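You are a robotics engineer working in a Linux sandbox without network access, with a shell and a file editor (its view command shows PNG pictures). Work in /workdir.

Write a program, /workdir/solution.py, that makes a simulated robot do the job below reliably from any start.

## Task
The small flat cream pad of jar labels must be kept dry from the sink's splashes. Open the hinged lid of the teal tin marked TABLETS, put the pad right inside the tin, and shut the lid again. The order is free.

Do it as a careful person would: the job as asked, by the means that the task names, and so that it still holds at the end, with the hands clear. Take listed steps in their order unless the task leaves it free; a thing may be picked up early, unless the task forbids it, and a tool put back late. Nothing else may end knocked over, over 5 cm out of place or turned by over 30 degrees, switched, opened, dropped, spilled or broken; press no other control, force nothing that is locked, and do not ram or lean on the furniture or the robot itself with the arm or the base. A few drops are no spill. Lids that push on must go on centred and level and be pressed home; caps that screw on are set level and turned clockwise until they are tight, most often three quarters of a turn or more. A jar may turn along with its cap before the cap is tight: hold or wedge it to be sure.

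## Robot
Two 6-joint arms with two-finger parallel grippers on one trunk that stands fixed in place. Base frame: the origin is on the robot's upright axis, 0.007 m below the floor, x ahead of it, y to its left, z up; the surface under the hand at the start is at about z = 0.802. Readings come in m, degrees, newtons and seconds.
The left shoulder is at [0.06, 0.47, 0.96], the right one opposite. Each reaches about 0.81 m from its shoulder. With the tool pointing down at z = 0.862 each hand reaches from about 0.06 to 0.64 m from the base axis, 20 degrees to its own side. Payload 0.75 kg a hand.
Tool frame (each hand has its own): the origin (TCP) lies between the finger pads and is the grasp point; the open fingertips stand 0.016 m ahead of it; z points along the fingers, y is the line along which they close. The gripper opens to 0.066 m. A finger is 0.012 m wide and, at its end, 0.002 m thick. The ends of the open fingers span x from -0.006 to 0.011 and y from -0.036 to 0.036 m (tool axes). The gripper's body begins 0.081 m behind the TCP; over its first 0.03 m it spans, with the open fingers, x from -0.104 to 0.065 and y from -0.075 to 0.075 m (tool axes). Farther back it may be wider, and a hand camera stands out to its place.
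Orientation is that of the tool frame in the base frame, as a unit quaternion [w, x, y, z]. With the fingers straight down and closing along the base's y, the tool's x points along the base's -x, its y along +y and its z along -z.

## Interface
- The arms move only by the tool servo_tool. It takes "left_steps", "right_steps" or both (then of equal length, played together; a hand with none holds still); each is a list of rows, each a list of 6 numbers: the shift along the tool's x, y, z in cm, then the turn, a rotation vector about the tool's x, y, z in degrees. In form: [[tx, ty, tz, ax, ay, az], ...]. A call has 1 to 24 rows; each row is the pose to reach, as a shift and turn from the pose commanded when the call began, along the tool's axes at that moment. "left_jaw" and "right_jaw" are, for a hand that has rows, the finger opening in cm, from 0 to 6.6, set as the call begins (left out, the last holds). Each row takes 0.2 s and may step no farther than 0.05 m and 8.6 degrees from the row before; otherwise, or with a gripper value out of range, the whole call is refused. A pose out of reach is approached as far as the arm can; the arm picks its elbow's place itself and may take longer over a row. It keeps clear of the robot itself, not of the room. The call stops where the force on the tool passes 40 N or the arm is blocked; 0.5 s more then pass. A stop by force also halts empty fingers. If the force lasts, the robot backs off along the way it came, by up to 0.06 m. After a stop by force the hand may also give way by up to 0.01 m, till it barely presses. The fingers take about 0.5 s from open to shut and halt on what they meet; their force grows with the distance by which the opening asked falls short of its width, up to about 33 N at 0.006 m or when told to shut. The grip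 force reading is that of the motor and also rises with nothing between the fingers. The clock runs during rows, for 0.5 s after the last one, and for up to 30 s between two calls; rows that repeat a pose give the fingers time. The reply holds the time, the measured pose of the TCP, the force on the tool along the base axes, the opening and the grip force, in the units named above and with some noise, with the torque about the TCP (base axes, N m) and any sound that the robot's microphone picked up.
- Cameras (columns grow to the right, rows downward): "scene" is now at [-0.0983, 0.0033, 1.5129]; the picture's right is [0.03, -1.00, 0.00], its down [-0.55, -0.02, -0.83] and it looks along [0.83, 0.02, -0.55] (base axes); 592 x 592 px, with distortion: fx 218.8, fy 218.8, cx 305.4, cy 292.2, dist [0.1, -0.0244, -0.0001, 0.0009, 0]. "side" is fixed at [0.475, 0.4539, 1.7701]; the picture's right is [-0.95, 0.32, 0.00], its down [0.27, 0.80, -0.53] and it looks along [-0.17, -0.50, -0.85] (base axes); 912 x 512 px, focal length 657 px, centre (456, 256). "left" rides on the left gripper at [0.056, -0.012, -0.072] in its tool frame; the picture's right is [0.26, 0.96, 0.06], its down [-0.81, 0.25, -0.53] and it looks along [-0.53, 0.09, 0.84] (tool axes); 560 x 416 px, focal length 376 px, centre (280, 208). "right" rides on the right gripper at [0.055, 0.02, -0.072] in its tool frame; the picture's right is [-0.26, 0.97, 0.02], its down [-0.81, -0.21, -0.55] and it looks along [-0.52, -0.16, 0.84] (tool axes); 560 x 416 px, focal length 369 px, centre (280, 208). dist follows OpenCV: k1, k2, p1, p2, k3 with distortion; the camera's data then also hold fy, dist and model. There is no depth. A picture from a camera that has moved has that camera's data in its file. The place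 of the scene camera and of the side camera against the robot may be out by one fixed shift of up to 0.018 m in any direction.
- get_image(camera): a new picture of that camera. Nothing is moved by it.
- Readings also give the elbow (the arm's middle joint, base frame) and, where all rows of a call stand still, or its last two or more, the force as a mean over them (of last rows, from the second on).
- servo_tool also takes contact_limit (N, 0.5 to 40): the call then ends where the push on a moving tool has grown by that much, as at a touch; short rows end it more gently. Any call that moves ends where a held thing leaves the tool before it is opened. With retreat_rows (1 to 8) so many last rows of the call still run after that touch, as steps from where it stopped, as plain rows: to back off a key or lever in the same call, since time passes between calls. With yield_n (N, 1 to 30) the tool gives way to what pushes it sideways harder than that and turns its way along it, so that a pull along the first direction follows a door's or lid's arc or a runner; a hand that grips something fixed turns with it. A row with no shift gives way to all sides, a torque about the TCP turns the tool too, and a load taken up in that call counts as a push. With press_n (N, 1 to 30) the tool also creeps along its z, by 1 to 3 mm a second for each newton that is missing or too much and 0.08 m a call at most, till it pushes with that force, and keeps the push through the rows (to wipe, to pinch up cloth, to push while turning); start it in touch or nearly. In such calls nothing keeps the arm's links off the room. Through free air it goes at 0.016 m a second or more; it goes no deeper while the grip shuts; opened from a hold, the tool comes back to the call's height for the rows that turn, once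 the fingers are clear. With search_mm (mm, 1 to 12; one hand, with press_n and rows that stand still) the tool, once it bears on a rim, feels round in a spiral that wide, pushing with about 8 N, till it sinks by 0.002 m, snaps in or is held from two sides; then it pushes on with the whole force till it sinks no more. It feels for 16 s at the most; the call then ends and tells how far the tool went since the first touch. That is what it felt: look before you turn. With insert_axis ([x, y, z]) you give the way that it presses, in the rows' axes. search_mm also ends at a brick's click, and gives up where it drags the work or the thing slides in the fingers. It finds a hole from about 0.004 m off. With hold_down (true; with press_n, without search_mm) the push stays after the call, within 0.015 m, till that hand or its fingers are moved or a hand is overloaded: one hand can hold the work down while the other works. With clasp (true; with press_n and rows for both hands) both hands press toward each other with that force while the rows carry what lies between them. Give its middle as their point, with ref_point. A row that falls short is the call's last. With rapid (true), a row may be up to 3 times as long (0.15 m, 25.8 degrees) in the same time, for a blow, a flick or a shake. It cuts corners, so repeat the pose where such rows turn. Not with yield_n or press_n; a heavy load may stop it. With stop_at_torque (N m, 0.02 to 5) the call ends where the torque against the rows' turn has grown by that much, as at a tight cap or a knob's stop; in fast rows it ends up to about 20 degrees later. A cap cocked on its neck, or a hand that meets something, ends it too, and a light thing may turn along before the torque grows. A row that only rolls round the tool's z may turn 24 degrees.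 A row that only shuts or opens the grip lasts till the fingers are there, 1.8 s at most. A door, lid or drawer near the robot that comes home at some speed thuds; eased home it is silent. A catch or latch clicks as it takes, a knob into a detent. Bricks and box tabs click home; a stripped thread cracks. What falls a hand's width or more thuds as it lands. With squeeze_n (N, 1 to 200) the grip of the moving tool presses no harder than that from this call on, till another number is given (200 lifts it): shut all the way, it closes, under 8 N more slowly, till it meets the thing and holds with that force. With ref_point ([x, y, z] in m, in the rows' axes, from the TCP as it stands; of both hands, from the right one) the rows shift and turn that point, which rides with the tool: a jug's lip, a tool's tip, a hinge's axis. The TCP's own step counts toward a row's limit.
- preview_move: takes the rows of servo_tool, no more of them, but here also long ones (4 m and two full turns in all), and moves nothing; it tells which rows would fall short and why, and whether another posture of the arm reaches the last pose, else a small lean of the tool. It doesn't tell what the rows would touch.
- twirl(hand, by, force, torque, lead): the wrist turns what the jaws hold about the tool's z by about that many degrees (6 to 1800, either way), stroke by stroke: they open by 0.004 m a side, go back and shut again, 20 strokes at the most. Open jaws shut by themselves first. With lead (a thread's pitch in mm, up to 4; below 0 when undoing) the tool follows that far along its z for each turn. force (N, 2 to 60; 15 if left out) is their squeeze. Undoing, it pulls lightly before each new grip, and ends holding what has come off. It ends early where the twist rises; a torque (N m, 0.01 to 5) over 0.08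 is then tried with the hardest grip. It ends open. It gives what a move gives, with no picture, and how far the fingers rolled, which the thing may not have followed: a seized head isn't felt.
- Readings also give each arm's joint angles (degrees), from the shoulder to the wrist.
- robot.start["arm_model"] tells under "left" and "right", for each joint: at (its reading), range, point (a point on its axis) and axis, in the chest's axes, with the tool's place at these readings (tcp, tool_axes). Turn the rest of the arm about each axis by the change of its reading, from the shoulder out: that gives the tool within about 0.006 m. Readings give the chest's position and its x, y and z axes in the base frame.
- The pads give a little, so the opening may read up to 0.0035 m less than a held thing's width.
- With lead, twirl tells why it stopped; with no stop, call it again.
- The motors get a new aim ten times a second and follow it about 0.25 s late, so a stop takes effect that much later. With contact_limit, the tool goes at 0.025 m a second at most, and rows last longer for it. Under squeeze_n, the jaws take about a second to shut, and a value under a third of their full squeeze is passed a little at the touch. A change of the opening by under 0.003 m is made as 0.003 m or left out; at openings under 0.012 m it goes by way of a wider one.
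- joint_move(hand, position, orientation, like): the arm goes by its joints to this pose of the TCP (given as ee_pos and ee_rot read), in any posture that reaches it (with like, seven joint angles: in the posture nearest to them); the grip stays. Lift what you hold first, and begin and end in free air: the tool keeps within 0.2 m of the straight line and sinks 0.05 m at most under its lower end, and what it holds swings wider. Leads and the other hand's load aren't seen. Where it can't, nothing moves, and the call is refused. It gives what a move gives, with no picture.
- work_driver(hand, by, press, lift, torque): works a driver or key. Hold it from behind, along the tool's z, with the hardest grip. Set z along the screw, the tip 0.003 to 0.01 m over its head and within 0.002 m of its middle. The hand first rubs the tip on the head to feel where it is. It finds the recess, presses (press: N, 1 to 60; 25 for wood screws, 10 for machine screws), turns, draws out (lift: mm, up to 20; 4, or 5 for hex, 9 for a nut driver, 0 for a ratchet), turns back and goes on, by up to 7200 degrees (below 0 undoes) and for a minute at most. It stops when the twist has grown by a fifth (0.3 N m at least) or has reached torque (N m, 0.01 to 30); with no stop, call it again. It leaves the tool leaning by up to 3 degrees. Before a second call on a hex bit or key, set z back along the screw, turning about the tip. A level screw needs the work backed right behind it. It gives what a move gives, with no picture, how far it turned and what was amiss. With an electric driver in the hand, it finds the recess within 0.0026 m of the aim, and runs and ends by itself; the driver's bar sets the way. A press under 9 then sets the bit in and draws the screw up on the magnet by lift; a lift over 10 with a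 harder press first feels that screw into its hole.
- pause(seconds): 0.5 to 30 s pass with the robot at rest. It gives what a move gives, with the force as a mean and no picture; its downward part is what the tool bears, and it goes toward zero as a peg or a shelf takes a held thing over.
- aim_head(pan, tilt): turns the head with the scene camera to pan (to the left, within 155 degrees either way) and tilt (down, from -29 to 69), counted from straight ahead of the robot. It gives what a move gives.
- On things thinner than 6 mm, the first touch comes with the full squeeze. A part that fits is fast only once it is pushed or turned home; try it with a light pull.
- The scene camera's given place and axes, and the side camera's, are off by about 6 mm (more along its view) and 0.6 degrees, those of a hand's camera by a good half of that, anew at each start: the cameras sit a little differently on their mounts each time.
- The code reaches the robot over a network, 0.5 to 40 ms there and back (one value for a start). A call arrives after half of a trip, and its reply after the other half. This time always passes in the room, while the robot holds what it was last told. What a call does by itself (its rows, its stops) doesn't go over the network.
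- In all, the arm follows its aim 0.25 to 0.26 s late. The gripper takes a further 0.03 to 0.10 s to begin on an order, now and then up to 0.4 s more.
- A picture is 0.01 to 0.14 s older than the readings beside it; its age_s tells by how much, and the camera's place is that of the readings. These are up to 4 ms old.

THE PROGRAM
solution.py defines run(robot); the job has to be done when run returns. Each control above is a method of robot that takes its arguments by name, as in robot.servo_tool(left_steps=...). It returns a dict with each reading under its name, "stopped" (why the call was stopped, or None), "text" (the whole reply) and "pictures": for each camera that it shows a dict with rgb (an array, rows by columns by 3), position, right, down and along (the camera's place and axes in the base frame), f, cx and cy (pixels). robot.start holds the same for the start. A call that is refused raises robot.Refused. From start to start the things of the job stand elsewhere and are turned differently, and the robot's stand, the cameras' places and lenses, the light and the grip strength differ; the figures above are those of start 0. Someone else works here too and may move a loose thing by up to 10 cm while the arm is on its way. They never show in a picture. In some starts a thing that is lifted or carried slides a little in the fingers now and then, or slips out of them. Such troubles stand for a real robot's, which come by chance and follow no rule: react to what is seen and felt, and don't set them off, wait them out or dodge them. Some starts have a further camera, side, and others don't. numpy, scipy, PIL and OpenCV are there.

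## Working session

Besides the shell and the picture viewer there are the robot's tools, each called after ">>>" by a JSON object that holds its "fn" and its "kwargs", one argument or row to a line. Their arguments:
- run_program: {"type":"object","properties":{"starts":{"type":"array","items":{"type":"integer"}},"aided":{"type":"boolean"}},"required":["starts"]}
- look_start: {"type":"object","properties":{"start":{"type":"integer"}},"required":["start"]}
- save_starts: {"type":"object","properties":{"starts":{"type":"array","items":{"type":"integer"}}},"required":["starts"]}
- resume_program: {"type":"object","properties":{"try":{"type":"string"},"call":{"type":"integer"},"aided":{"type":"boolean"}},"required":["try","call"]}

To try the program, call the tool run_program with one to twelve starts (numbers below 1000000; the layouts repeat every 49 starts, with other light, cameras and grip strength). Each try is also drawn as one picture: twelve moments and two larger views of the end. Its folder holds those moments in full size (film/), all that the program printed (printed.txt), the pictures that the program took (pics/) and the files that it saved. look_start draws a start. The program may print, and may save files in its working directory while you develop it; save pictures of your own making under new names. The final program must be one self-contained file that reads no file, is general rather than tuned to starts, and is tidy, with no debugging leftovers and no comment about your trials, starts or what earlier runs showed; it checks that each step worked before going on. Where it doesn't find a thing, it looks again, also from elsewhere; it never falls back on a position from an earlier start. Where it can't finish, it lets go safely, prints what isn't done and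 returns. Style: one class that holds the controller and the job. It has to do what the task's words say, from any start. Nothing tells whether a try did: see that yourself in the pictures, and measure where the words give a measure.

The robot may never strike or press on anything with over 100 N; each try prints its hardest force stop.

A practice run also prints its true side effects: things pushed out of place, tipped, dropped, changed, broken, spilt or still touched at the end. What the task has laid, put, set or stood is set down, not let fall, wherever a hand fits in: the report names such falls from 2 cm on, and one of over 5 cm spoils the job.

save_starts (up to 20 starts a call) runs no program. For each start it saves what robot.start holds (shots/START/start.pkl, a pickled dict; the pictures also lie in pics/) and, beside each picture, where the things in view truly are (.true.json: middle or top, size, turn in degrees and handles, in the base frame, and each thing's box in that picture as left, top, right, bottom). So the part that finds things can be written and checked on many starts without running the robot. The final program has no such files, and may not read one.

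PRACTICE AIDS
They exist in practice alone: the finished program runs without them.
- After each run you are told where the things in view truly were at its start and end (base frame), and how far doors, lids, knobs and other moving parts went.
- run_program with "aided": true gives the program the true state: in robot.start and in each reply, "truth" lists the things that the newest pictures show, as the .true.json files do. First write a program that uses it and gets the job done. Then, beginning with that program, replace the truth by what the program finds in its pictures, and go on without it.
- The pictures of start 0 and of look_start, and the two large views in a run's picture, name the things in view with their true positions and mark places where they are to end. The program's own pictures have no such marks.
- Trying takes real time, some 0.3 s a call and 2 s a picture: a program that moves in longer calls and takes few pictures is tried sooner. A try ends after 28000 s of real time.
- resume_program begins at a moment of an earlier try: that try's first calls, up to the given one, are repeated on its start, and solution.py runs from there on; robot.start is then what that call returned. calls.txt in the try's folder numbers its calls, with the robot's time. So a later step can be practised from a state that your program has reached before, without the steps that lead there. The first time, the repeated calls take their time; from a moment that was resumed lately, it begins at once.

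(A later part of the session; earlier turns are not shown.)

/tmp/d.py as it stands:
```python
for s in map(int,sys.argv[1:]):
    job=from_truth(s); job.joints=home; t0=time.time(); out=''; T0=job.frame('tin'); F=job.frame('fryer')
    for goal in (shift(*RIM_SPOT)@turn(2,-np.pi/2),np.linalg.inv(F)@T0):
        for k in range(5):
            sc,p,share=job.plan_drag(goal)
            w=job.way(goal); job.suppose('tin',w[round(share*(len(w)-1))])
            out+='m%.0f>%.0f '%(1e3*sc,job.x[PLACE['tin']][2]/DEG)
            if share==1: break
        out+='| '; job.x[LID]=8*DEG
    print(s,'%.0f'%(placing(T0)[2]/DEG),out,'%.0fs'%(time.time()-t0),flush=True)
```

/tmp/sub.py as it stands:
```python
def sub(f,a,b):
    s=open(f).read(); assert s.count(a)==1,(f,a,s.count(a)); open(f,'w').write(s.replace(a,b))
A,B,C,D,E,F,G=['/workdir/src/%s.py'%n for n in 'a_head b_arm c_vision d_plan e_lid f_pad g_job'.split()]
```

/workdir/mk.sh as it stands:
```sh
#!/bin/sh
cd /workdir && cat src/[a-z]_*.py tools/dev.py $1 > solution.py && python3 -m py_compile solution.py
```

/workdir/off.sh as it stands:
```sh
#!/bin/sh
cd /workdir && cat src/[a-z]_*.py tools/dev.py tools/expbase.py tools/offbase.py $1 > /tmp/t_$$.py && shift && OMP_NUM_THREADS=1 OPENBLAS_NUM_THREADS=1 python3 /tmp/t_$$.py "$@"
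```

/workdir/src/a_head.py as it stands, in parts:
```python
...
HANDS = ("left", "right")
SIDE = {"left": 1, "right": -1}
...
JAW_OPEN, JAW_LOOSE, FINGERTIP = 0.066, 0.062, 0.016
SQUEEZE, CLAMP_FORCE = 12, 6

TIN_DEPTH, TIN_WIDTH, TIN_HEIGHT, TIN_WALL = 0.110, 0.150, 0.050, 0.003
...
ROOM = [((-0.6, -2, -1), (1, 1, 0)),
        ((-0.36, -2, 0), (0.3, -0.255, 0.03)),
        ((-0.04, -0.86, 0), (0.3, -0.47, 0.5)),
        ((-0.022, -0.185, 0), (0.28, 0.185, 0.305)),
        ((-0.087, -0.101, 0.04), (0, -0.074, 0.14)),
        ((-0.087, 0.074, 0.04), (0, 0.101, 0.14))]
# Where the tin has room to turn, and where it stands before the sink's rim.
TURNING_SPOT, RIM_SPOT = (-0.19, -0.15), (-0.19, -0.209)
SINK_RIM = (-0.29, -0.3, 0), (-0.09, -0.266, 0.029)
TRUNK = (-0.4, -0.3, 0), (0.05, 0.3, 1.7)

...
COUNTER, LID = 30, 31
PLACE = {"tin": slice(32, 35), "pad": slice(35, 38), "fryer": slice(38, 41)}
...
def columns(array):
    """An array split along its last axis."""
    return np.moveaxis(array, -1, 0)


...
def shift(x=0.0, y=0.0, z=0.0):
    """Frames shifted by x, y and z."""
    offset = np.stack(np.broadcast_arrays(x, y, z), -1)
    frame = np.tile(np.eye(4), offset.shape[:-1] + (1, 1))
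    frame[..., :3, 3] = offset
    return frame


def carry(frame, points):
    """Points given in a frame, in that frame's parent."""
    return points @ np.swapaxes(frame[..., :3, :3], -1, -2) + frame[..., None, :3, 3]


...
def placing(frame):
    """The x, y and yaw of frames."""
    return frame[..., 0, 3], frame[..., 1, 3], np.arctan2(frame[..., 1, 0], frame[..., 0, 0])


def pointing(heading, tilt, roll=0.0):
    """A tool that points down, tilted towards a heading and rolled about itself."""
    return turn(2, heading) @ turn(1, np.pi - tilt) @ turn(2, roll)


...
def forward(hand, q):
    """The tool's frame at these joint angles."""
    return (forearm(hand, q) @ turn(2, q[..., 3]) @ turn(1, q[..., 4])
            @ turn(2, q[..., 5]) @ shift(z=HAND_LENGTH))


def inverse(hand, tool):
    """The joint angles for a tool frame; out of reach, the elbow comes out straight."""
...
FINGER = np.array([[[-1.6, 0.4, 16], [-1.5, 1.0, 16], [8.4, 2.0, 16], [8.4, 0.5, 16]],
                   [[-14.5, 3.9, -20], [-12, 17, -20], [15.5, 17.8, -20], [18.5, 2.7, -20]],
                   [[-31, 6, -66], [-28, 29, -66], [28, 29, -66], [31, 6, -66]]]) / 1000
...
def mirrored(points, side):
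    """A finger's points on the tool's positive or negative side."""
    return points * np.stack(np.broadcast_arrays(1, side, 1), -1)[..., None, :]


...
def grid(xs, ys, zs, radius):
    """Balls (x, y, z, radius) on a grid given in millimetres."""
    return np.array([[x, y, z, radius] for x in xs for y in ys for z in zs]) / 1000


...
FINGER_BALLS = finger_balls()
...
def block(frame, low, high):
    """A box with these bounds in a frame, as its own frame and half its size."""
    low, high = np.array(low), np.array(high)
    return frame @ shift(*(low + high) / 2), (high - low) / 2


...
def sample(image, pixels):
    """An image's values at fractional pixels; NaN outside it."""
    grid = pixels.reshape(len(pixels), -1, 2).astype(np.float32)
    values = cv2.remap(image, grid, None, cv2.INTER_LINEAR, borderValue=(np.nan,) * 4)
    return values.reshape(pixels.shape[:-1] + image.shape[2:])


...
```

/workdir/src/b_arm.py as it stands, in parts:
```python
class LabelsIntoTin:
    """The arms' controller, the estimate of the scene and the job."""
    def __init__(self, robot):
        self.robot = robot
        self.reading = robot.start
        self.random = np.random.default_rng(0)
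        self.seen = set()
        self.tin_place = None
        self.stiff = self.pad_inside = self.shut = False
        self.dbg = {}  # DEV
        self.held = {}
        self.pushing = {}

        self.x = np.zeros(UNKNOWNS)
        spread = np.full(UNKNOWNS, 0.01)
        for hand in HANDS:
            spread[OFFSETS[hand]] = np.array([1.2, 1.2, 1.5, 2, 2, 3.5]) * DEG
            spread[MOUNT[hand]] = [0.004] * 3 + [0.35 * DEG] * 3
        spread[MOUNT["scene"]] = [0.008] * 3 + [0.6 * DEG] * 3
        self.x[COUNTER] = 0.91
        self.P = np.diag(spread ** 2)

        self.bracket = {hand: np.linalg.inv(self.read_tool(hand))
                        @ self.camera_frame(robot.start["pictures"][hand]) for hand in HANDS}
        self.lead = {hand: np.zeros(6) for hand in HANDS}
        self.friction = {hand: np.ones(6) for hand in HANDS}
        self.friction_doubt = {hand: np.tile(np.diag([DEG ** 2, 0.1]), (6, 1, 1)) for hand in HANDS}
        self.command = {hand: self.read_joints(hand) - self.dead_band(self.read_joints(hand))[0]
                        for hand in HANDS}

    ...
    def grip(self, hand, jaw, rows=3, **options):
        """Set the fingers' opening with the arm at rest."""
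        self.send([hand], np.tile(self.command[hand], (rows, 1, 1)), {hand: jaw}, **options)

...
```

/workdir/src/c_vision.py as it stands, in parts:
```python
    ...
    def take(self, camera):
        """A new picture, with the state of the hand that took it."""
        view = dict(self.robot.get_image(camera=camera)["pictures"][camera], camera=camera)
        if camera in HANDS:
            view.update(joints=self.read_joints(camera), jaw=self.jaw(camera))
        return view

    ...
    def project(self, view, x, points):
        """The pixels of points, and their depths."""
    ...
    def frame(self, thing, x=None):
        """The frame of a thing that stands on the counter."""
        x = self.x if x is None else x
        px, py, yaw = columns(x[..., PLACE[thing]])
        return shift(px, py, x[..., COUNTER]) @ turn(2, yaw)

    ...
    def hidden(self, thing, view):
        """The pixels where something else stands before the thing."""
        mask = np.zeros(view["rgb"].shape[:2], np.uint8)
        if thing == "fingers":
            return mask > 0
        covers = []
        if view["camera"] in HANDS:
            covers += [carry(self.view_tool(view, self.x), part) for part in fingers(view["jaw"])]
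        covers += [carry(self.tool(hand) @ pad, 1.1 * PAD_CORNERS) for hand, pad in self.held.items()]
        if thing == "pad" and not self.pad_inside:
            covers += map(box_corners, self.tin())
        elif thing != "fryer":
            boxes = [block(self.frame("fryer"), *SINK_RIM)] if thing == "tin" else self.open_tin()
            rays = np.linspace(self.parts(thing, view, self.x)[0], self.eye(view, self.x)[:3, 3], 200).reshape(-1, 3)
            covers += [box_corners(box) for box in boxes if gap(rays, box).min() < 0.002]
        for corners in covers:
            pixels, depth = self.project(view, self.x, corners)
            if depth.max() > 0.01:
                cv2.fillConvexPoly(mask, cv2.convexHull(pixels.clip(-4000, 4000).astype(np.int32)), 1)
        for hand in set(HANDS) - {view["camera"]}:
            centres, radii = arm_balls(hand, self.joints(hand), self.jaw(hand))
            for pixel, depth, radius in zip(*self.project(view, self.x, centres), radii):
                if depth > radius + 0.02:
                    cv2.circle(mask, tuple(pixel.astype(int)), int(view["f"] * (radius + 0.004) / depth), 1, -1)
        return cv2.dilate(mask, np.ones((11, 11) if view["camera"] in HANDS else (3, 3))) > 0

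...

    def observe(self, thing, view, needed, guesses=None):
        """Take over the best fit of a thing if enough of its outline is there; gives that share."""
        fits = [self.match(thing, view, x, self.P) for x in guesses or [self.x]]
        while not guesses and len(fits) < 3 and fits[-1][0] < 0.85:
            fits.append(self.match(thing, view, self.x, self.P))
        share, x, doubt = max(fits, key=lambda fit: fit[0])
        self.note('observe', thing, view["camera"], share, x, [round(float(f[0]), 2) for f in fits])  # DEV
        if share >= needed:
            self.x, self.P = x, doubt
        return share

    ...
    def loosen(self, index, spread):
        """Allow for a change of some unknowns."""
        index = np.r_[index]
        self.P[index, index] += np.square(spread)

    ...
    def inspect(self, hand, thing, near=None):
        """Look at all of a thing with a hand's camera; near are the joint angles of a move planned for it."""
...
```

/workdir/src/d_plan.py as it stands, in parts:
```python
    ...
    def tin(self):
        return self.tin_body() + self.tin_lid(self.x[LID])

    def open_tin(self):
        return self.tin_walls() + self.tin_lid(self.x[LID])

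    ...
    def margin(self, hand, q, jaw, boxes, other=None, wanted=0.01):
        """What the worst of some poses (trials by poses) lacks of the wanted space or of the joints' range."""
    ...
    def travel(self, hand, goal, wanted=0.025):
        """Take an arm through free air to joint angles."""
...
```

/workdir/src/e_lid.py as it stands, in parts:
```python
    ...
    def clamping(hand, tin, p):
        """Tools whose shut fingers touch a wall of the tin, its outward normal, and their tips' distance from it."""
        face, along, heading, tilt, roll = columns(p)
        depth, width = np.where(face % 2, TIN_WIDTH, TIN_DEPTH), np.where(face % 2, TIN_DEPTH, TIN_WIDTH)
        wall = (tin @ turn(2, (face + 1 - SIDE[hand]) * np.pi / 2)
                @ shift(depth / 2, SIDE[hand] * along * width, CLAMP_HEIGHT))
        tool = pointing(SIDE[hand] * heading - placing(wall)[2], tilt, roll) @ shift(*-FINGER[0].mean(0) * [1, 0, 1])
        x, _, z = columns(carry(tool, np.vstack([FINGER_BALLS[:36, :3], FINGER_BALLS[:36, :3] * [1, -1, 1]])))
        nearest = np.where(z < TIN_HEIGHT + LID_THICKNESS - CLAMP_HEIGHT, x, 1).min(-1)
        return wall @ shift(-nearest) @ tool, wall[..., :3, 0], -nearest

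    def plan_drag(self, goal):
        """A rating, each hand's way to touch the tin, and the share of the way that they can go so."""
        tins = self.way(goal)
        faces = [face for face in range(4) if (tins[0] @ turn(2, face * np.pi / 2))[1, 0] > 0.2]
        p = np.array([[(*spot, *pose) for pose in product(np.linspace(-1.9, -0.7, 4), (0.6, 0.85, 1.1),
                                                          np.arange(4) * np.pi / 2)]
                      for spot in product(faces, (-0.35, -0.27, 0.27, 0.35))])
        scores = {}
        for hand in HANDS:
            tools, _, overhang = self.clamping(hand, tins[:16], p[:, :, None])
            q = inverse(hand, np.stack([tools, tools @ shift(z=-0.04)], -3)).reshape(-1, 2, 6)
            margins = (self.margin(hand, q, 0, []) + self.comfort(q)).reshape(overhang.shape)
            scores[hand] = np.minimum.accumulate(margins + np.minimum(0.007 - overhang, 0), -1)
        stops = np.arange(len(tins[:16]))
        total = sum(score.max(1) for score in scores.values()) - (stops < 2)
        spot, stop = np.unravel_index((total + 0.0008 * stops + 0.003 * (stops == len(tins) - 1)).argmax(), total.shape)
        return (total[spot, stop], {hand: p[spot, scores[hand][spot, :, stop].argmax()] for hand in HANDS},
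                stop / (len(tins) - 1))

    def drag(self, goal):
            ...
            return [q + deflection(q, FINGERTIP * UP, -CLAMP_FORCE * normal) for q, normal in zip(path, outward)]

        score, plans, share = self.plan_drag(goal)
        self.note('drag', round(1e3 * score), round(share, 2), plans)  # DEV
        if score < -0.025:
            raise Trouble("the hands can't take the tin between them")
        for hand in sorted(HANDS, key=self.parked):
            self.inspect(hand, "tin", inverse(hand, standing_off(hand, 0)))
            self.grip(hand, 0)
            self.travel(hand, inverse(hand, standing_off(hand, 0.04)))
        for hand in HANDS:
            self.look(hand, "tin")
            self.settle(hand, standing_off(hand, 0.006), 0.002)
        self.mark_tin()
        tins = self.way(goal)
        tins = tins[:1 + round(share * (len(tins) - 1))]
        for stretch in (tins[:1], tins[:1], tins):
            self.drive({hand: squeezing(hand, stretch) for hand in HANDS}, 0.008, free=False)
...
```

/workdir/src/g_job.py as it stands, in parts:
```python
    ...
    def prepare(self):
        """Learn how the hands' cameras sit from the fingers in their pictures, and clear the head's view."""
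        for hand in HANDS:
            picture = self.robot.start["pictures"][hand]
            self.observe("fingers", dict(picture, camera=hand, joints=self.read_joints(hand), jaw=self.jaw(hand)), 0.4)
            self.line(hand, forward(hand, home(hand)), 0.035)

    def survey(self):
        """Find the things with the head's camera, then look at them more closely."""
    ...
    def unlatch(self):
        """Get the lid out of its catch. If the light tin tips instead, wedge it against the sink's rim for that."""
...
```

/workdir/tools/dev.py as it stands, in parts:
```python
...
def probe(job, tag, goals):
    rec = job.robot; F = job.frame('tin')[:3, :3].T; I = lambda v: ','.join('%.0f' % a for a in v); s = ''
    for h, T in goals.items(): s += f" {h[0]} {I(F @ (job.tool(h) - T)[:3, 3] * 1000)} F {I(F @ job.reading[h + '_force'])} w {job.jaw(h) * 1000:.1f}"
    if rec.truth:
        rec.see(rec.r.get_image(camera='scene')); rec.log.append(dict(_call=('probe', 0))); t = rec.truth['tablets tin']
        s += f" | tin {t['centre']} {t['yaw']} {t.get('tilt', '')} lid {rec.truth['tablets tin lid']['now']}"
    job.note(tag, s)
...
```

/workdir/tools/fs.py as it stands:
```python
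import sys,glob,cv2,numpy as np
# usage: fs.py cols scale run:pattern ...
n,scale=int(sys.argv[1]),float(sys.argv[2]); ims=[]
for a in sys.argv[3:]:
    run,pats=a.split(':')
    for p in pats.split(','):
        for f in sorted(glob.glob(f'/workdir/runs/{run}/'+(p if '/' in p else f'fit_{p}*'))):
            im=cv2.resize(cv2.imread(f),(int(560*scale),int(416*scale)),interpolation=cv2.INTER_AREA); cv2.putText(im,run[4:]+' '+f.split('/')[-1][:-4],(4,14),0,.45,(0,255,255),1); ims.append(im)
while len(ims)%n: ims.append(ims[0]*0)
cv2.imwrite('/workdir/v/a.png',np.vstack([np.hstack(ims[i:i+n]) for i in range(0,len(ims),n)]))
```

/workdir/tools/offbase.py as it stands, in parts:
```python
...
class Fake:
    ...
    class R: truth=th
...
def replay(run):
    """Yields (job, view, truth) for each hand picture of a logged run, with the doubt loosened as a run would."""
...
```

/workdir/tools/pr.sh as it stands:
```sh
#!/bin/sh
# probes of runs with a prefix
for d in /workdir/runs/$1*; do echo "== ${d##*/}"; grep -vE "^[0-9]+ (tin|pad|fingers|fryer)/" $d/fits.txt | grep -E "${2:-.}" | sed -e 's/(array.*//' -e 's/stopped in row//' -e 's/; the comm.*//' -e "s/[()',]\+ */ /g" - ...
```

```bash
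cd /workdir && tools/pr.sh 044 "drag|STOP|TROU|release|calls" | sed -e 's/{ left.*//' -e 's/ w 0.0//g'
```

```text
== 044_start10
8 drag 0 0.48 
24 dragged l 3 -1 3 F 10 4 3 r -3 1 1 F -9 4 3 | tin [0.49 -0.017 0.93] -176.0 0 lid -0.0
26 dragged l 3 -2 1 F 17 13 -1 r -3 1 -2 F -14 11 0 | tin [0.49 -0.017 0.93] -176.0 0 lid -0.0
28 STOP 5 right hand : the force on the tool passed its limit [7.4 -10.0 -1.2] [8.0 7.9 4.5]
29 dragged l 11 -10 -2 F -11 -7 -1 r 9 33 -3 F 7 -9 4 | tin [0.497 -0.005 0.93] -179.0 0 lid -0.0
37 calls 76 s cpu 7
== 044_start16
8 drag -3 0.74 
24 dragged l 1 -1 5 F -3 -9 11 r -6 1 1 F -2 18 1 | tin [0.481 0.063 0.934] -144.0 0 lid -0.0
26 dragged l 1 -1 5 F 17 -0 1 r -6 1 0 F -1 21 -0 | tin [0.481 0.063 0.934] -144.0 0 lid -0.0
29 dragged l 0 -5 -4 F 22 1 -3 r -10 2 -1 F -5 22 -2 | tin [0.452 0.047 0.934] -29.0 0 lid 0.0
36 drag -1 1.0 
50 dragged l -3 0 2 F -7 2 8 r 1 2 4 F 5 1 6 | tin [0.45 0.046 0.934] -30.0 0 lid 0.0
52 dragged l -3 1 1 F -8 -16 -1 r 1 2 2 F 24 -5 -1 | tin [0.45 0.046 0.934] -30.0 0 lid -0.0
54 dragged l -4 2 0 F -10 -19 -2 r 1 2 2 F -14 10 0 | tin [0.445 0.001 0.934] 3.0 0 lid 0.0
61 release the catch right [-138 -3] 
97 STOP 3 left hand : the held thing left the tool
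105 drag -2 0.53 
122 dragged l -5 1 1 F -2 13 -0 r 1 -1 1 F 9 -6 2 | tin [0.445 0.0 0.934] 3.0 0 lid 7.1
124 dragged l -5 1 1 F -27 -11 -1 r 1 -1 0 F 15 -11 0 | tin [0.445 0.0 0.934] 3.0 0 lid 7.1
126 dragged l -2 -1 3 F -13 -8 -1 r 2 -3 -0 F 19 -21 -1 | tin [0.45 0.06 0.934] -59.0 0 lid 2.6
133 drag -1 1.0 
148 dragged l 0 -1 0 F -1 -4 8 r 2 2 2 F -2 7 6 | tin [0.451 0.063 0.934] -53.0 0 lid 2.6
150 dragged l 0 -1 -1 F 1 -23 -2 r 1 2 0 F 20 5 -1 | tin [0.451 0.063 0.934] -53.0 0 lid 2.6
153 dragged l -2 -2 3 F 2 -16 -2 r 3 -2 -2 F 28 1 -0 | tin [0.476 0.069 0.934] -137.0 0 lid 2.6
165 calls 347 s cpu 16
== 044_start46
8 drag -1 0.48 
24 dragged l -0 3 1 F 1 -4 6 r 0 4 0 F -2 -4 7 | tin [0.472 0.05 0.942] -172.0 0 lid -0.0
26 dragged l -1 3 1 F 17 10 -1 r 0 5 -2 F 3 -17 1 | tin [0.472 0.05 0.942] -172.0 0 lid -0.0
28 STOP 7 right hand : the force on the tool passed its limit [6.1 -7.7 1.3] [6.2 5.2 7.6]
29 dragged l 2 -4 -0 F -8 -5 1 r 14 30 -0 F 4 -7 8 | tin [0.485 0.067 0.942] -169.0 0 lid -0.0
38 drag -2 0.48 
53 dragged l 2 1 -0 F 5 -2 6 r -0 2 0 F -4 -4 6 | tin [0.485 0.067 0.942] -169.0 0 lid -0.0
55 dragged l 3 1 -1 F -5 -15 -3 r 1 -1 -0 F -16 19 -2 | tin [0.485 0.067 0.942] -169.0 0 lid -0.0
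57 STOP 5 right hand : the force on the tool passed its limit [6.1 -9.7 -0.6] [8.3 5.0 1.8]
58 dragged l 25 -1 -1 F -11 -4 -1 r 7 44 -0 F 3 -9 2 | tin [0.438 0.09 0.942] -142.0 0 lid -0.0
67 drag -4 0.75 
81 dragged l 4 2 1 F -1 -7 9 r -5 2 2 F 2 -3 7 | tin [0.438 0.089 0.942] -141.0 0 lid -0.0
83 dragged l 4 2 1 F -14 -15 3 r -5 2 2 F -3 20 0 | tin [0.438 0.089 0.942] -141.0 0 lid -0.0
86 dragged l 2 -2 -1 F 19 -1 -4 r -3 3 1 F -5 22 -4 | tin [0.396 0.06 0.942] -25.0 0 lid 0.0
93 drag -1 1.0 
109 dragged l 1 0 1 F -4 2 7 r 1 2 3 F 0 2 9 | tin [0.394 0.059 0.942] -26.0 0 lid -0.0
111 dragged l 1 0 -0 F -6 19 1 r 1 2 2 F 28 -3 1 | tin [0.394 0.059 0.942] -26.0 0 lid -0.0
113 dragged l -3 1 -1 F -15 -21 -2 r -1 -1 2 F -16 9 2 | tin [0.397 0.016 0.942] 4.0 0 lid -0.0
120 release the catch right [-132 -3] 
153 STOP 3 left hand : the held thing left the tool
161 drag -2 0.4 
175 dragged l -0 -2 2 F -1 2 7 r 1 -4 2 F 4 -5 3 | tin [0.397 0.016 0.942] 4.0 0 lid 7.3
177 dragged l -0 0 0 F -21 -11 -3 r -0 -5 1 F 14 -8 0 | tin [0.397 0.016 0.942] 4.0 0 lid 7.3
179 dragged l -0 2 1 F -10 -8 -4 r -0 -4 1 F 20 -19 -2 | tin [0.407 0.075 0.942] -60.0 0 lid 2.5
186 drag 0 0.53 
200 dragged l -0 -2 1 F -3 -2 8 r 4 -1 -0 F -6 4 7 | tin [0.406 0.078 0.942] -59.0 0 lid 2.6
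202 dragged l -1 0 1 F 6 -19 -4 r 4 0 -1 F -20 3 -1 | tin [0.407 0.077 0.942] -59.0 0 lid 2.6
204 dragged l -1 1 3 F 4 -14 -3 r 2 4 -1 F 20 9 -1 | tin [0.405 0.074 0.942] -140.0 0 lid 2.6
211 drag 0 1.0 
226 dragged l 0 -1 2 F 4 1 8 r -2 3 -0 F -7 -5 6 | tin [0.405 0.074 0.942] -139.0 0 lid 2.6
228 dragged l 0 -1 1 F 20 -1 1 r -2 2 0 F -6 17 -1 | tin [0.405 0.074 0.942] -139.0 0 lid 2.6
231 dragged l 0 2 1 F 19 4 -2 r 1 2 3 F -1 22 -3 | tin [0.441 0.039 0.942] -180.0 0 lid 2.6
240 drag 0 1.0 
254 dragged l -0 4 1 F -8 -15 -2 r 1 3 2 F -11 9 2 | tin [0.441 0.039 0.942] -180.0 0 lid 2.6
256 dragged l -1 4 1 F 13 5 -2 r 1 2 1 F -17 11 -1 | tin [0.442 0.038 0.942] -180.0 0 lid 2.6
258 dragged l -2 5 2 F 14 16 -3 r 2 2 1 F -18 17 -0 | tin [0.47 0.042 0.942] -177.0 0 lid 2.6
271 calls 553 s cpu 39
== 044_start6
8 drag -6 1.0 
24 dragged l -1 -2 4 F -12 3 14 r 2 4 -2 F -2 -5 7 | tin [0.454 0.042 0.932] 111.0 0 lid -0.0
26 dragged l -1 -1 4 F 3 -18 1 r 2 5 -3 F -12 -13 -5 | tin [0.454 0.042 0.932] 111.0 0 lid -0.0
29 dragged l -11 -6 -1 F -2 -31 1 r 2 5 1 F -14 -2 0 | tin [0.441 0.005 0.932] -172.0 1 lid -0.0
36 drag -2 0.39 
51 dragged l 3 3 1 F 2 -2 7 r -1 -0 1 F -5 -2 6 | tin [0.439 0.003 0.932] -171.0 0 lid -0.0
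53 dragged l 2 1 0 F 4 -5 7 r -1 -1 -0 F -11 9 3 | tin [0.439 0.003 0.932] -171.0 0 lid -0.0
55 dragged l 4 -1 -2 F 20 16 -2 r -5 -2 -0 F -14 12 -1 | tin [0.44 0.062 0.932] -119.0 0 lid 0.0
62 drag -2 0.69 
78 dragged l 2 0 1 F -3 -5 7 r -2 3 1 F -1 4 6 | tin [0.438 0.062 0.932] -120.0 0 lid -0.0
80 dragged l 2 -0 1 F -15 -8 4 r -1 3 -1 F 3 22 -0 | tin [0.439 0.062 0.932] -120.0 0 lid -0.0
83 dragged l 1 -3 -1 F 23 -7 -4 r -2 4 2 F 3 19 1 | tin [0.432 0.052 0.932] -22.0 0 lid -0.0
90 drag -1 1.0 
106 dragged l 0 -2 1 F -4 4 8 r 2 -0 1 F 0 2 8 | tin [0.431 0.048 0.932] -23.0 0 lid -0.0
108 dragged l 0 -2 1 F -8 -1 6 r 2 -0 0 F 6 1 5 | tin [0.431 0.048 0.932] -23.0 0 lid -0.0
110 dragged l -2 -0 -0 F -14 -22 -4 r -1 -1 1 F -13 10 -1 | tin [0.438 -0.001 0.932] 3.0 0 lid -0.0
117 release the catch right [-144 -3] 
151 STOP 3 left hand : the held thing left the tool
159 drag -2 0.92 
175 dragged l -2 0 3 F -13 -4 4 r 2 -1 2 F 7 -0 8 | tin [0.433 -0.009 0.932] 5.0 0 lid 7.7
177 dragged l -2 0 3 F -15 -3 4 r 2 -1 2 F 18 -13 0 | tin [0.433 -0.009 0.932] 5.0 0 lid 7.7
180 dragged l -5 0 -1 F -16 -12 -4 r 1 -2 2 F -18 6 0 | tin [0.439 0.052 0.932] -63.0 0 lid 2.6
193 calls 388 s cpu 24
```

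```bash
cd /workdir && cat > e.py <<'EOF'
_drive=LabelsIntoTin.drive
def drive(job,goals,*a,**k):
    if len(goals)==2 and len(goals['left'])>5:
        for i in range(5):
            _drive(job,{h:g[i:i+1] for h,g in goals.items()},*a,**k)
            job.probe('step',{h:forward(h,g[i]) for h,g in goals.items()})
            if i in(0,1): job.take('left'); job.take('right')
        raise SystemExit
    return _drive(job,goals,*a,**k)
LabelsIntoTin.drive=drive
def work(job):
    job.prepare(); job.survey(); job.stiff=True
    with suppress(SystemExit): job.unlatch()
LabelsIntoTin.work=work
EOF
./mk.sh e.py; head -12 runs/044_start6/fits.txt | cut -c1-150
```

```text
0 fingers/left [0.77, 0.77, 0.77] mount [-1.9 -1.8 -0.1]
1 fingers/right [0.98] mount [-3.8 -0.8 -2.4]
4 fryer/scene [0.5, 0.57] at 0.598 0.212 4 z0 0.911 lid 0.0
4 tin/scene [0.78, 0.78, 0.93] at 0.448 0.045 21 z0 0.908 lid -2.8
4 pad/scene [0.94] at 0.478 0.195 93 z0 0.908 lid -2.8
6 tin/left [0.65, 0.65, 0.64] at 0.450 0.045 22 z0 0.906 lid -2.3 rel [-3.  3.  5.]
6 tin/left [0.77, 0.77, 0.67] at 0.448 0.043 -158 z0 0.909 lid -1.1 rel [  73. -226.   -3.]
8 pad/left [1.0] at 0.486 0.197 95 z0 0.910 lid -1.2 rel [-4.  6.  0.]
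8 drag -6 1.0 {'left': array([ 2.    ,  0.35  , -1.1   ,  0.6   ,  4.7124]), 'right': array([ 2.    ,  0.35  , -1.1   ,  0.6   ,  4.7124])}
10 tin/left [0.85] at 0.448 0.042 -158 z0 0.909 lid -0.8 rel [-0.  1. -2.]
15 tin/right [0.55, 0.68, 0.67] at 0.457 0.047 -156 z0 0.907 lid -0.5 rel [23.  9. 15.]
15 tin/right [0.56, 0.69, 0.68] at 0.457 0.047 -156 z0 0.907 lid 0.2 rel [ 0. -1.  0.]
```

>>> {"fn": "run_program", "kwargs": {
  "starts": [10],
  "aided": true
}}

```text
start 10: the program ran to its end; ended at 43 s after 40 calls; force stops 0; side effects: none; picture: runs/045_start10/film.png
truly, at the start (base frame, m): tablets tin lid middle [0.49, -0.015, 0.959], turned to -0.0 degrees (shut 0.0, open 100.0); pad of jar labels middle [0.391, 0.134, 0.908], turned 28.0 degrees; tablets tin middle [0.49, -0.016, 0.93], turned -176.0 degrees; left fryer dial middle [0.597, 0.242, 1.153], turned to 0.0 degrees (shut 0.0, open 240.0); right fryer dial middle [0.596, 0.067, 1.153], turned to 0.0 degrees (shut 0.0, open 240.0)
truly, at the end (base frame, m): tablets tin lid middle [0.489, -0.016, 0.959], turned to -0.0 degrees (shut 0.0, open 100.0); pad of jar labels middle [0.391, 0.134, 0.908], turned 28.0 degrees; tablets tin middle [0.489, -0.017, 0.93], turned -176.0 degrees; right fryer drawer middle [0.638, 0.067, 0.982], slid to 0.0 (shut 0.0, open 0.2); right fryer dial middle [0.596, 0.067, 1.153], turned to 0.0 degrees (shut 0.0, open 240.0); left fryer drawer middle [0.639, 0.242, 0.982], slid to 0.0 (shut 0.0, open 0.2); left fryer dial middle [0.597, 0.242, 1.153], turned to 0.0 degrees (shut 0.0, open 240.0); air fryer middle [0.732, 0.154, 1.058], turned -90.0 degrees
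truly, parts that move: tablets tin lid turns from 0 (shut) to 100 (open) degrees: -0 at the start, -0 to -0 on the way, -0 at the end; left fryer dial turns from 0 (shut) to 240 (open) degrees: 0 at the start, 0 to 0 on the way, 0 at the end; right fryer dial turns from 0 (shut) to 240 (open) degrees: 0 at the start, 0 to 0 on the way, 0 at the end; right fryer drawer slides from 0 (shut) to 200 (open) mm: 0 at the start, 0 to 0 on the way, 0 at the end; left fryer drawer slides from 0 (shut) to 200 (open) mm: 0 at the start, 0 to 0 on the way, 0 at the end; hot tap turns from 0 (shut) to 80 (open) degrees: 0 at the start, 0 to 0 on the way, 0 at the end
```

```bash
cd /workdir && tools/pr.sh 045 "drag|step|STOP|TROU|release|calls" | sed -e 's/ w 0.0//g'; ls runs/045_start10/pics | tail -12
```

```text
== 045_start10
8 drag 0 0.48 { left : array [ 0. 0.27 -1.5 0.85 0. ] right : array [ 0. 0.27 -1.5 0.85 0. ] }
24 dragged l 3 -1 1 F 15 14 -0 r -2 4 -3 F -7 5 2 | tin [0.49 -0.017 0.93] -176.0 0 lid -0.0
26 dragged l 3 -3 1 F 17 14 -2 r -2 4 -1 F 0 -14 -4 | tin [0.49 -0.017 0.93] -176.0 0 lid -0.0
28 step l 6 -6 -2 F 17 15 -1 r -7 -5 -2 F 1 -19 -2 | tin [0.49 -0.017 0.93] -176.0 0 lid -0.0
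32 step l 5 -6 -2 F -6 -16 -1 r -7 -5 -3 F 3 -18 -1 | tin [0.489 -0.016 0.93] -177.0 0 lid -0.0
36 step l -1 0 0 F -11 -14 -3 r 1 1 -0 F 8 -16 -2 | tin [0.489 -0.017 0.93] -176.0 0 lid -0.0
38 step l 0 1 -1 F -10 -13 -1 r 1 -1 -0 F 8 -16 -2 | tin [0.489 -0.017 0.93] -176.0 0 lid -0.0
40 step l 0 0 -1 F -11 -13 -1 r 0 -0 -1 F 8 -13 -3 | tin [0.489 -0.017 0.93] -176.0 0 lid -0.0
41 calls 68 s cpu 6
037_scene.json
037_scene.png
038_left.json
038_left.png
039_right.json
039_right.png
041_scene.json
041_scene.png
043_scene.json
043_scene.png
045_scene.json
045_scene.png
```

```bash
cd /workdir && sed -i 's/^SQUEEZE, CLAMP_FORCE = 12, 6/SQUEEZE, CLAMP_FORCE = 12, 12/' src/a_head.py && ./mk.sh e.py && python3 tools/fs.py 2 1 '045_start10:pics/03[345]_left.png,pics/03[345]_right.png'
```

```text
(no output)
```

>>> {"fn": "run_program", "kwargs": {
  "starts": [10],
  "aided": true
}}

```text
start 10: the program ran to its end; ended at 43 s after 40 calls; force stops 0; side effects: none; picture: runs/046_start10/film.png
truly, at the start (base frame, m): tablets tin lid middle [0.49, -0.015, 0.959], turned to -0.0 degrees (shut 0.0, open 100.0); pad of jar labels middle [0.391, 0.134, 0.908], turned 28.0 degrees; tablets tin middle [0.49, -0.016, 0.93], turned -176.0 degrees; left fryer dial middle [0.597, 0.242, 1.153], turned to 0.0 degrees (shut 0.0, open 240.0); right fryer dial middle [0.596, 0.067, 1.153], turned to 0.0 degrees (shut 0.0, open 240.0)
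truly, at the end (base frame, m): tablets tin lid middle [0.489, -0.011, 0.959], turned to -0.0 degrees (shut 0.0, open 100.0); pad of jar labels middle [0.391, 0.134, 0.908], turned 28.0 degrees; tablets tin middle [0.489, -0.012, 0.93], turned -175.0 degrees; right fryer drawer middle [0.638, 0.067, 0.982], slid to 0.0 (shut 0.0, open 0.2); right fryer dial middle [0.596, 0.067, 1.153], turned to 0.0 degrees (shut 0.0, open 240.0); left fryer drawer middle [0.639, 0.242, 0.982], slid to 0.0 (shut 0.0, open 0.2); left fryer dial middle [0.597, 0.242, 1.153], turned to 0.0 degrees (shut 0.0, open 240.0); air fryer middle [0.732, 0.154, 1.058], turned -90.0 degrees
truly, parts that move: tablets tin lid turns from 0 (shut) to 100 (open) degrees: -0 at the start, -0 to -0 on the way, -0 at the end; left fryer dial turns from 0 (shut) to 240 (open) degrees: 0 at the start, 0 to 0 on the way, 0 at the end; right fryer dial turns from 0 (shut) to 240 (open) degrees: 0 at the start, 0 to 0 on the way, 0 at the end; right fryer drawer slides from 0 (shut) to 200 (open) mm: 0 at the start, 0 to 0 on the way, 0 at the end; left fryer drawer slides from 0 (shut) to 200 (open) mm: 0 at the start, 0 to 0 on the way, 0 at the end; hot tap turns from 0 (shut) to 80 (open) degrees: 0 at the start, 0 to 0 on the way, 0 at the end
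```

```bash
cd /workdir && tools/pr.sh 046 "drag|step|STOP|TROU|release|calls" | sed -e 's/ w 0.0//g'
```

```text
== 046_start10
8 drag 0 0.48 { left : array [ 0. 0.27 -1.5 0.85 0. ] right : array [ 0. 0.27 -1.5 0.85 0. ] }
24 dragged l 3 2 1 F 13 1 5 r -2 1 1 F -19 14 1 | tin [0.49 -0.016 0.93] -176.0 0 lid -0.0
26 dragged l 3 2 1 F 10 -5 4 r -2 -1 -0 F -22 14 -0 | tin [0.49 -0.016 0.93] -176.0 0 lid -0.0
28 step l 11 -9 -5 F 13 -2 6 r -15 -11 -6 F -20 18 -2 | tin [0.49 -0.016 0.93] -176.0 0 lid -0.0
32 step l 10 -10 -3 F -1 -15 -1 r -14 -11 -4 F -4 -19 -1 | tin [0.49 -0.016 0.93] -176.0 0 lid -0.0
36 step l 1 -1 -1 F -11 -13 -1 r -2 -1 -1 F 9 -15 -1 | tin [0.489 -0.012 0.93] -175.0 0 lid -0.0
38 step l -1 2 0 F -10 -12 -2 r 2 -0 -0 F 8 -15 -2 | tin [0.489 -0.012 0.93] -175.0 0 lid -0.0
40 step l -1 3 -0 F -10 -12 -1 r 1 -0 -1 F 8 -15 -1 | tin [0.489 -0.012 0.93] -175.0 0 lid -0.0
41 calls 67 s cpu 5
```

View /workdir/v/a.png

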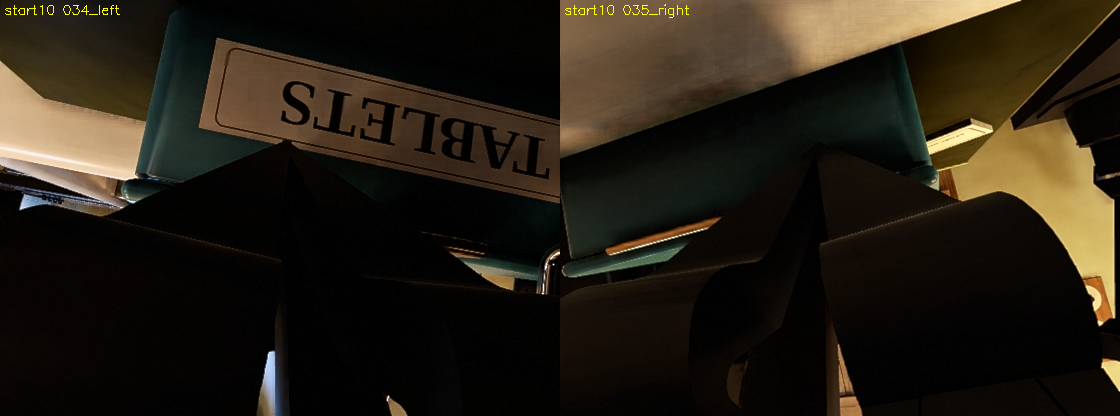

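```bash
cd /workdir && python3 - <<'EOF'
exec(open('/tmp/sub.py').read())
sub(E,'''        """Tools whose shut fingers touch a wall of the tin, its outward normal, and their tips' distance from it."""
        face, along, heading, tilt, roll = columns(p)''','''        """Tools whose lower finger touches a wall of the tin, its outward normal, and the tip's distance from it."""
        face, along, heading, tilt, flip, roll = columns(p)''')
sub(E,'''        tool = pointing(SIDE[hand] * heading - placing(wall)[2], tilt, roll) @ shift(*-FINGER[0].mean(0) * [1, 0, 1])
        x, _, z = columns(carry(tool, np.vstack([FINGER_BALLS[:36, :3], FINGER_BALLS[:36, :3] * [1, -1, 1]])))
''','''        tip = (pointing(SIDE[hand] * heading - placing(wall)[2], tilt, flip * np.pi / 2 + roll)
               @ shift(*-FINGER[0].mean(0) * [1, 0, 1]))
        x, _, z = columns(carry(tip, mirrored(FINGER_BALLS[:42, :3], -flip)))
''')
sub(E,'wall @ shift(-nearest) @ tool,','wall @ shift(-nearest) @ tip @ shift(y=flip * JAW_OPEN / 2),')
sub(E,'''product(np.linspace(-1.9, -0.7, 4), (0.6, 0.85, 1.1),
                                                          np.arange(4) * np.pi / 2)]''','''product(np.linspace(-1.9, -0.7, 5), (0.7, 0.9, 1.1), (-1, 1), (0,))]''')
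sub(E,'self.margin(hand, q, 0, []) +','self.margin(hand, q, JAW_OPEN, []) +')
sub(E,'''            self.grip(hand, 0)
            self.travel(hand, inverse(hand, standing_off''','''            self.travel(hand, inverse(hand, standing_off''')
sub(E,'''        for hand in HANDS:
            self.inspect(hand, "tin")
            self.grip(hand, JAW_OPEN, 1)
''','''        self.inspect("left", "tin")
''')
sub(A,'CLAMP_FORCE = 12, 12','CLAMP_FORCE = 12, 9')
EOF
./mk.sh e.py; (./off.sh /tmp/d.py 0 1 6 8 9 10 > /tmp/d1.txt &  ./off.sh /tmp/d.py 16 19 27 28 38 46 > /tmp/d2.txt; wait); cat /tmp/d1.txt /tmp/d2.txt
```

```text
0 25 m-0>-56 m-1>-87 | m-2>-3 m-0>25 |  3s
1 33 m-1>-55 m-2>-94 | m-3>-13 m-0>33 |  2s
6 21 m-0>-49 m-1>-85 | m-2>-8 m-0>21 |  2s
8 -36 m-3>-90 | m-3>-36 |  1s
9 100 m-0>163 m-4>-90 | m-1>-153 m0>125 m-0>100 |  3s
10 94 m-1>163 m-8>-90 | m-1>-154 m-0>125 m-0>94 |  3s
16 126 m-1>149 m-1>-127 m-1>-87 | m-2>-148 m-1>126 m-1>126 |  4s
19 161 m-2>-125 m-8>-51 | m-4>-93 m-1>-113 m-5>161 |  3s
27 -19 m-6>-90 | m-6>-19 |  1s
28 71 m-3>-48 m-2>-90 | m-3>-15 m-3>71 |  2s
38 131 m-2>150 m-5>-124 m-6>-51 | m-4>-113 m-5>157 m-4>131 |  3s
46 98 m-2>167 m-2>-102 m-1>-86 | m-2>-149 m-0>129 m-1>98 |  3s
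```

>>> {"fn": "run_program", "kwargs": {
  "starts": [10],
  "aided": true
}}

```text
start 10: the program ran to its end; ended at 36 s after 39 calls; force stops 0; side effects: tablet tin was pushed out of place; tablet tin is still touched; picture: runs/047_start10/film.png
truly, at the start (base frame, m): tablets tin lid middle [0.49, -0.015, 0.959], turned to -0.0 degrees (shut 0.0, open 100.0); pad of jar labels middle [0.391, 0.134, 0.908], turned 28.0 degrees; tablets tin middle [0.49, -0.016, 0.93], turned -176.0 degrees; left fryer dial middle [0.597, 0.242, 1.153], turned to 0.0 degrees (shut 0.0, open 240.0); right fryer dial middle [0.596, 0.067, 1.153], turned to 0.0 degrees (shut 0.0, open 240.0)
truly, at the end (base frame, m): tablets tin lid middle [0.42, -0.008, 0.959], turned to -0.0 degrees (shut 0.0, open 100.0); pad of jar labels middle [0.391, 0.134, 0.908], turned 28.0 degrees; tablets tin middle [0.42, -0.009, 0.93], turned -171.0 degrees; right fryer drawer middle [0.638, 0.067, 0.982], slid to 0.0 (shut 0.0, open 0.2); right fryer dial middle [0.596, 0.067, 1.153], turned to 0.0 degrees (shut 0.0, open 240.0); left fryer drawer middle [0.639, 0.242, 0.982], slid to 0.0 (shut 0.0, open 0.2); left fryer dial middle [0.597, 0.242, 1.153], turned to 0.0 degrees (shut 0.0, open 240.0); air fryer middle [0.732, 0.154, 1.058], turned -90.0 degrees
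truly, parts that move: tablets tin lid turns from 0 (shut) to 100 (open) degrees: -0 at the start, -0 to -0 on the way, -0 at the end; left fryer dial turns from 0 (shut) to 240 (open) degrees: 0 at the start, 0 to 0 on the way, 0 at the end; right fryer dial turns from 0 (shut) to 240 (open) degrees: 0 at the start, 0 to 0 on the way, 0 at the end; right fryer drawer slides from 0 (shut) to 200 (open) mm: 0 at the start, 0 to 0 on the way, 0 at the end; left fryer drawer slides from 0 (shut) to 200 (open) mm: 0 at the start, 0 to 0 on the way, 0 at the end
```

```bash
cd /workdir && tools/pr.sh 047 "drag|step|STOP|TROU|release|calls" | sed -e 's/ w 6[0-9.]*//g'
```

```text
== 047_start10
8 drag 0 0.48 { left : array [ 0. 0.35 -0.7 0.7 -1. 0. ] right : array [ 0. 0.35 -1.6 0.9 1. 0. ] }
23 dragged l -1 4 1 F -7 -11 1 r -0 -0 1 F -17 16 -1 | tin [0.49 -0.017 0.93] -176.0 0 lid -0.0
25 dragged l -1 4 1 F 24 8 -0 r -0 -1 -1 F -20 18 -0 | tin [0.49 -0.017 0.93] -176.0 0 lid -0.0
27 step l 9 -8 -2 F 23 9 0 r -11 -7 -5 F -15 12 0 | tin [0.49 -0.017 0.93] -176.0 0 lid -0.0
31 step l 9 -9 -2 F -9 -14 0 r -10 -10 -1 F 1 -19 -2 | tin [0.475 -0.012 0.93] -173.0 0 lid -0.0
35 step l 9 -8 -2 F -8 -12 1 r -9 -8 -1 F 1 -18 -1 | tin [0.455 -0.012 0.93] -173.0 0 lid -0.0
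37 step l 8 -8 -2 F -9 -11 -1 r -9 -8 -1 F 2 -18 -1 | tin [0.438 -0.01 0.93] -171.0 0 lid -0.0
39 step l 8 -8 -2 F -8 -10 -1 r -8 -7 -2 F 1 -17 -2 | tin [0.42 -0.009 0.93] -171.0 0 lid -0.0
40 calls 60 s cpu 4
```

```bash
cd /workdir && python3 tools/fs.py 3 0.9 044_start6:004_tin,006,015 043_start10:006,010,014
```

```text
(no output)
```

View /workdir/v/a.png

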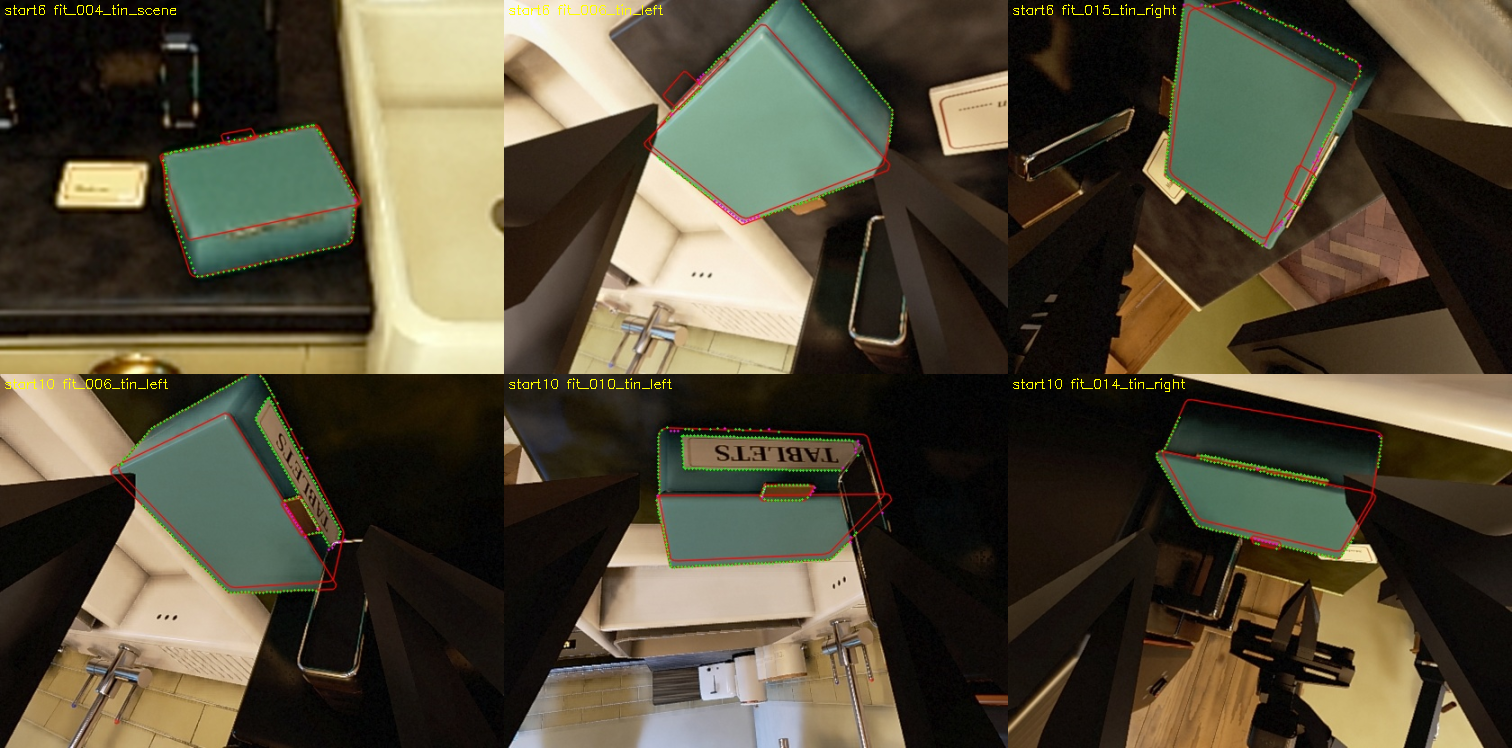

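```bash
cd /workdir && python3 - <<'EOF'
exec(open('/tmp/sub.py').read())
sub(C,'''    def observe(self, thing''','''    def front_agrees(self, view, x):
        """Whether the label shows on the tin's front and not on its back: 1 or -1, and 0 if neither is in sight."""
        eye = (np.linalg.inv(self.frame("tin", x)) @ self.eye(view, x))[:3, 3]
        if abs(eye[0]) < TIN_DEPTH / 2 + 0.25 * np.linalg.norm(eye):
            return 0
        side = np.sign(eye[0])
        spots = grid([side * 500 * TIN_DEPTH], range(-50, 51, 5), (15, 21, 29, 42), 0)[:, :3]
        red = np.where(self.hidden("tin", view), np.nan, view["rgb"][..., 0] + np.float32(8))
        red = sample(red, self.project(view, x, carry(self.frame("tin", x), spots))[0]).reshape(-1, 4)
        red = red[np.isfinite(red).all(1)]
        if len(red) < 10:
            return 0
        self.ratio = np.median(red[:, :3].max(1) / red[:, 3]), side  # DEV
        return side * np.sign(np.median(red[:, :3].max(1) / red[:, 3]) - 1.5)

    def observe(self, thing''')
sub(C,'''            boxes = [block(self.frame("fryer"), *SINK_RIM)] if thing == "tin" else self.open_tin()
''','''            boxes = self.open_tin() if thing == "pad" else [block(self.frame("fryer"), *b) for b in SCREENS]
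''')
sub(A,'SINK_RIM = (-0.29, -0.3, 0), (-0.09, -0.266, 0.029)\n','')
sub(A,'# Where the tin has room','''# What may stand between a camera and the tin: the sink's rim and the fryer's handles.
SCREENS = [((-0.29, -0.3, 0), (-0.03, -0.266, 0.029)), *ROOM[4:]]
# Where the tin has room''')
EOF
cat > /tmp/f.py <<'EOF'
for run in sys.argv[1:]:
    L=pickle.load(open(f'/workdir/runs/{run}/log.pkl','rb')); R={}
    n=0
    for i,job,v,rec in replay(run):
        c=v['camera']; t=rec.tin(); job.x[PLACE['tin']]=t[:3]; job.x[LID]=t[3]; job.loosen(PLACE['tin'],[.002,.002,.02]); job.loosen(LID,.02)
        if job.observe('tin',v,.45,[job.x])>.45 and job.front_agrees(v,job.x):
            R.setdefault((c=='scene',int(job.ratio[1])),[]).append(job.ratio[0])
        n+=1
        if n>30: break
    print(run,{k:(len(a),round(float(min(a)),2),round(float(max(a)),2)) for k,a in sorted(R.items())},flush=True)
EOF
(./off.sh /tmp/f.py 042_start{0,3,7,9,10,11} 043_start8 > /tmp/d1.txt &  ./off.sh /tmp/f.py 042_start{12,13,14,15} 044_start{16,46} 043_start27 > /tmp/d2.txt; wait); cat /tmp/d1.txt /tmp/d2.txt; du -sh runs; df -h /workdir | tail -1
```

```text
042_start0 {(False, -1): (2, 0.94, 1.1), (True, -1): (1, 0.77, 0.77)}
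042_start3 {(False, 1): (4, 2.14, 2.38)}
042_start7 {(False, -1): (1, 0.85, 0.85), (False, 1): (1, 2.61, 2.61)}
042_start9 {(False, -1): (4, 0.75, 0.96), (False, 1): (13, 3.31, 4.86)}
042_start10 {(False, -1): (3, 0.99, 1.03), (False, 1): (11, 2.63, 5.36)}
042_start11 {(False, 1): (7, 1.98, 3.46), (True, 1): (1, 2.41, 2.41)}
043_start8 {(False, -1): (5, 0.72, 1.12), (False, 1): (4, 5.31, 7.98), (True, -1): (1, 0.77, 0.77)}
042_start12 {(False, -1): (2, 0.77, 0.95), (False, 1): (11, 2.66, 5.09)}
042_start13 {(False, -1): (2, 0.66, 0.78), (False, 1): (9, 2.3, 4.6)}
042_start14 {(False, -1): (6, 0.22, 1.33)}
042_start15 {(True, 1): (2, 3.24, 3.49)}
044_start16 {(False, -1): (6, 1.01, 1.26), (False, 1): (6, 1.02, 3.1), (True, 1): (1, 2.4, 2.4)}
044_start46 {(False, -1): (12, 0.83, 1.25), (False, 1): (7, 2.03, 3.1)}
043_start27 {(False, -1): (8, 0.87, 1.42), (False, 1): (6, 2.11, 5.84), (True, -1): (1, 0.66, 0.66)}
4.4G	runs
/dev/vda        252G  6.1G   76G   8% /
```

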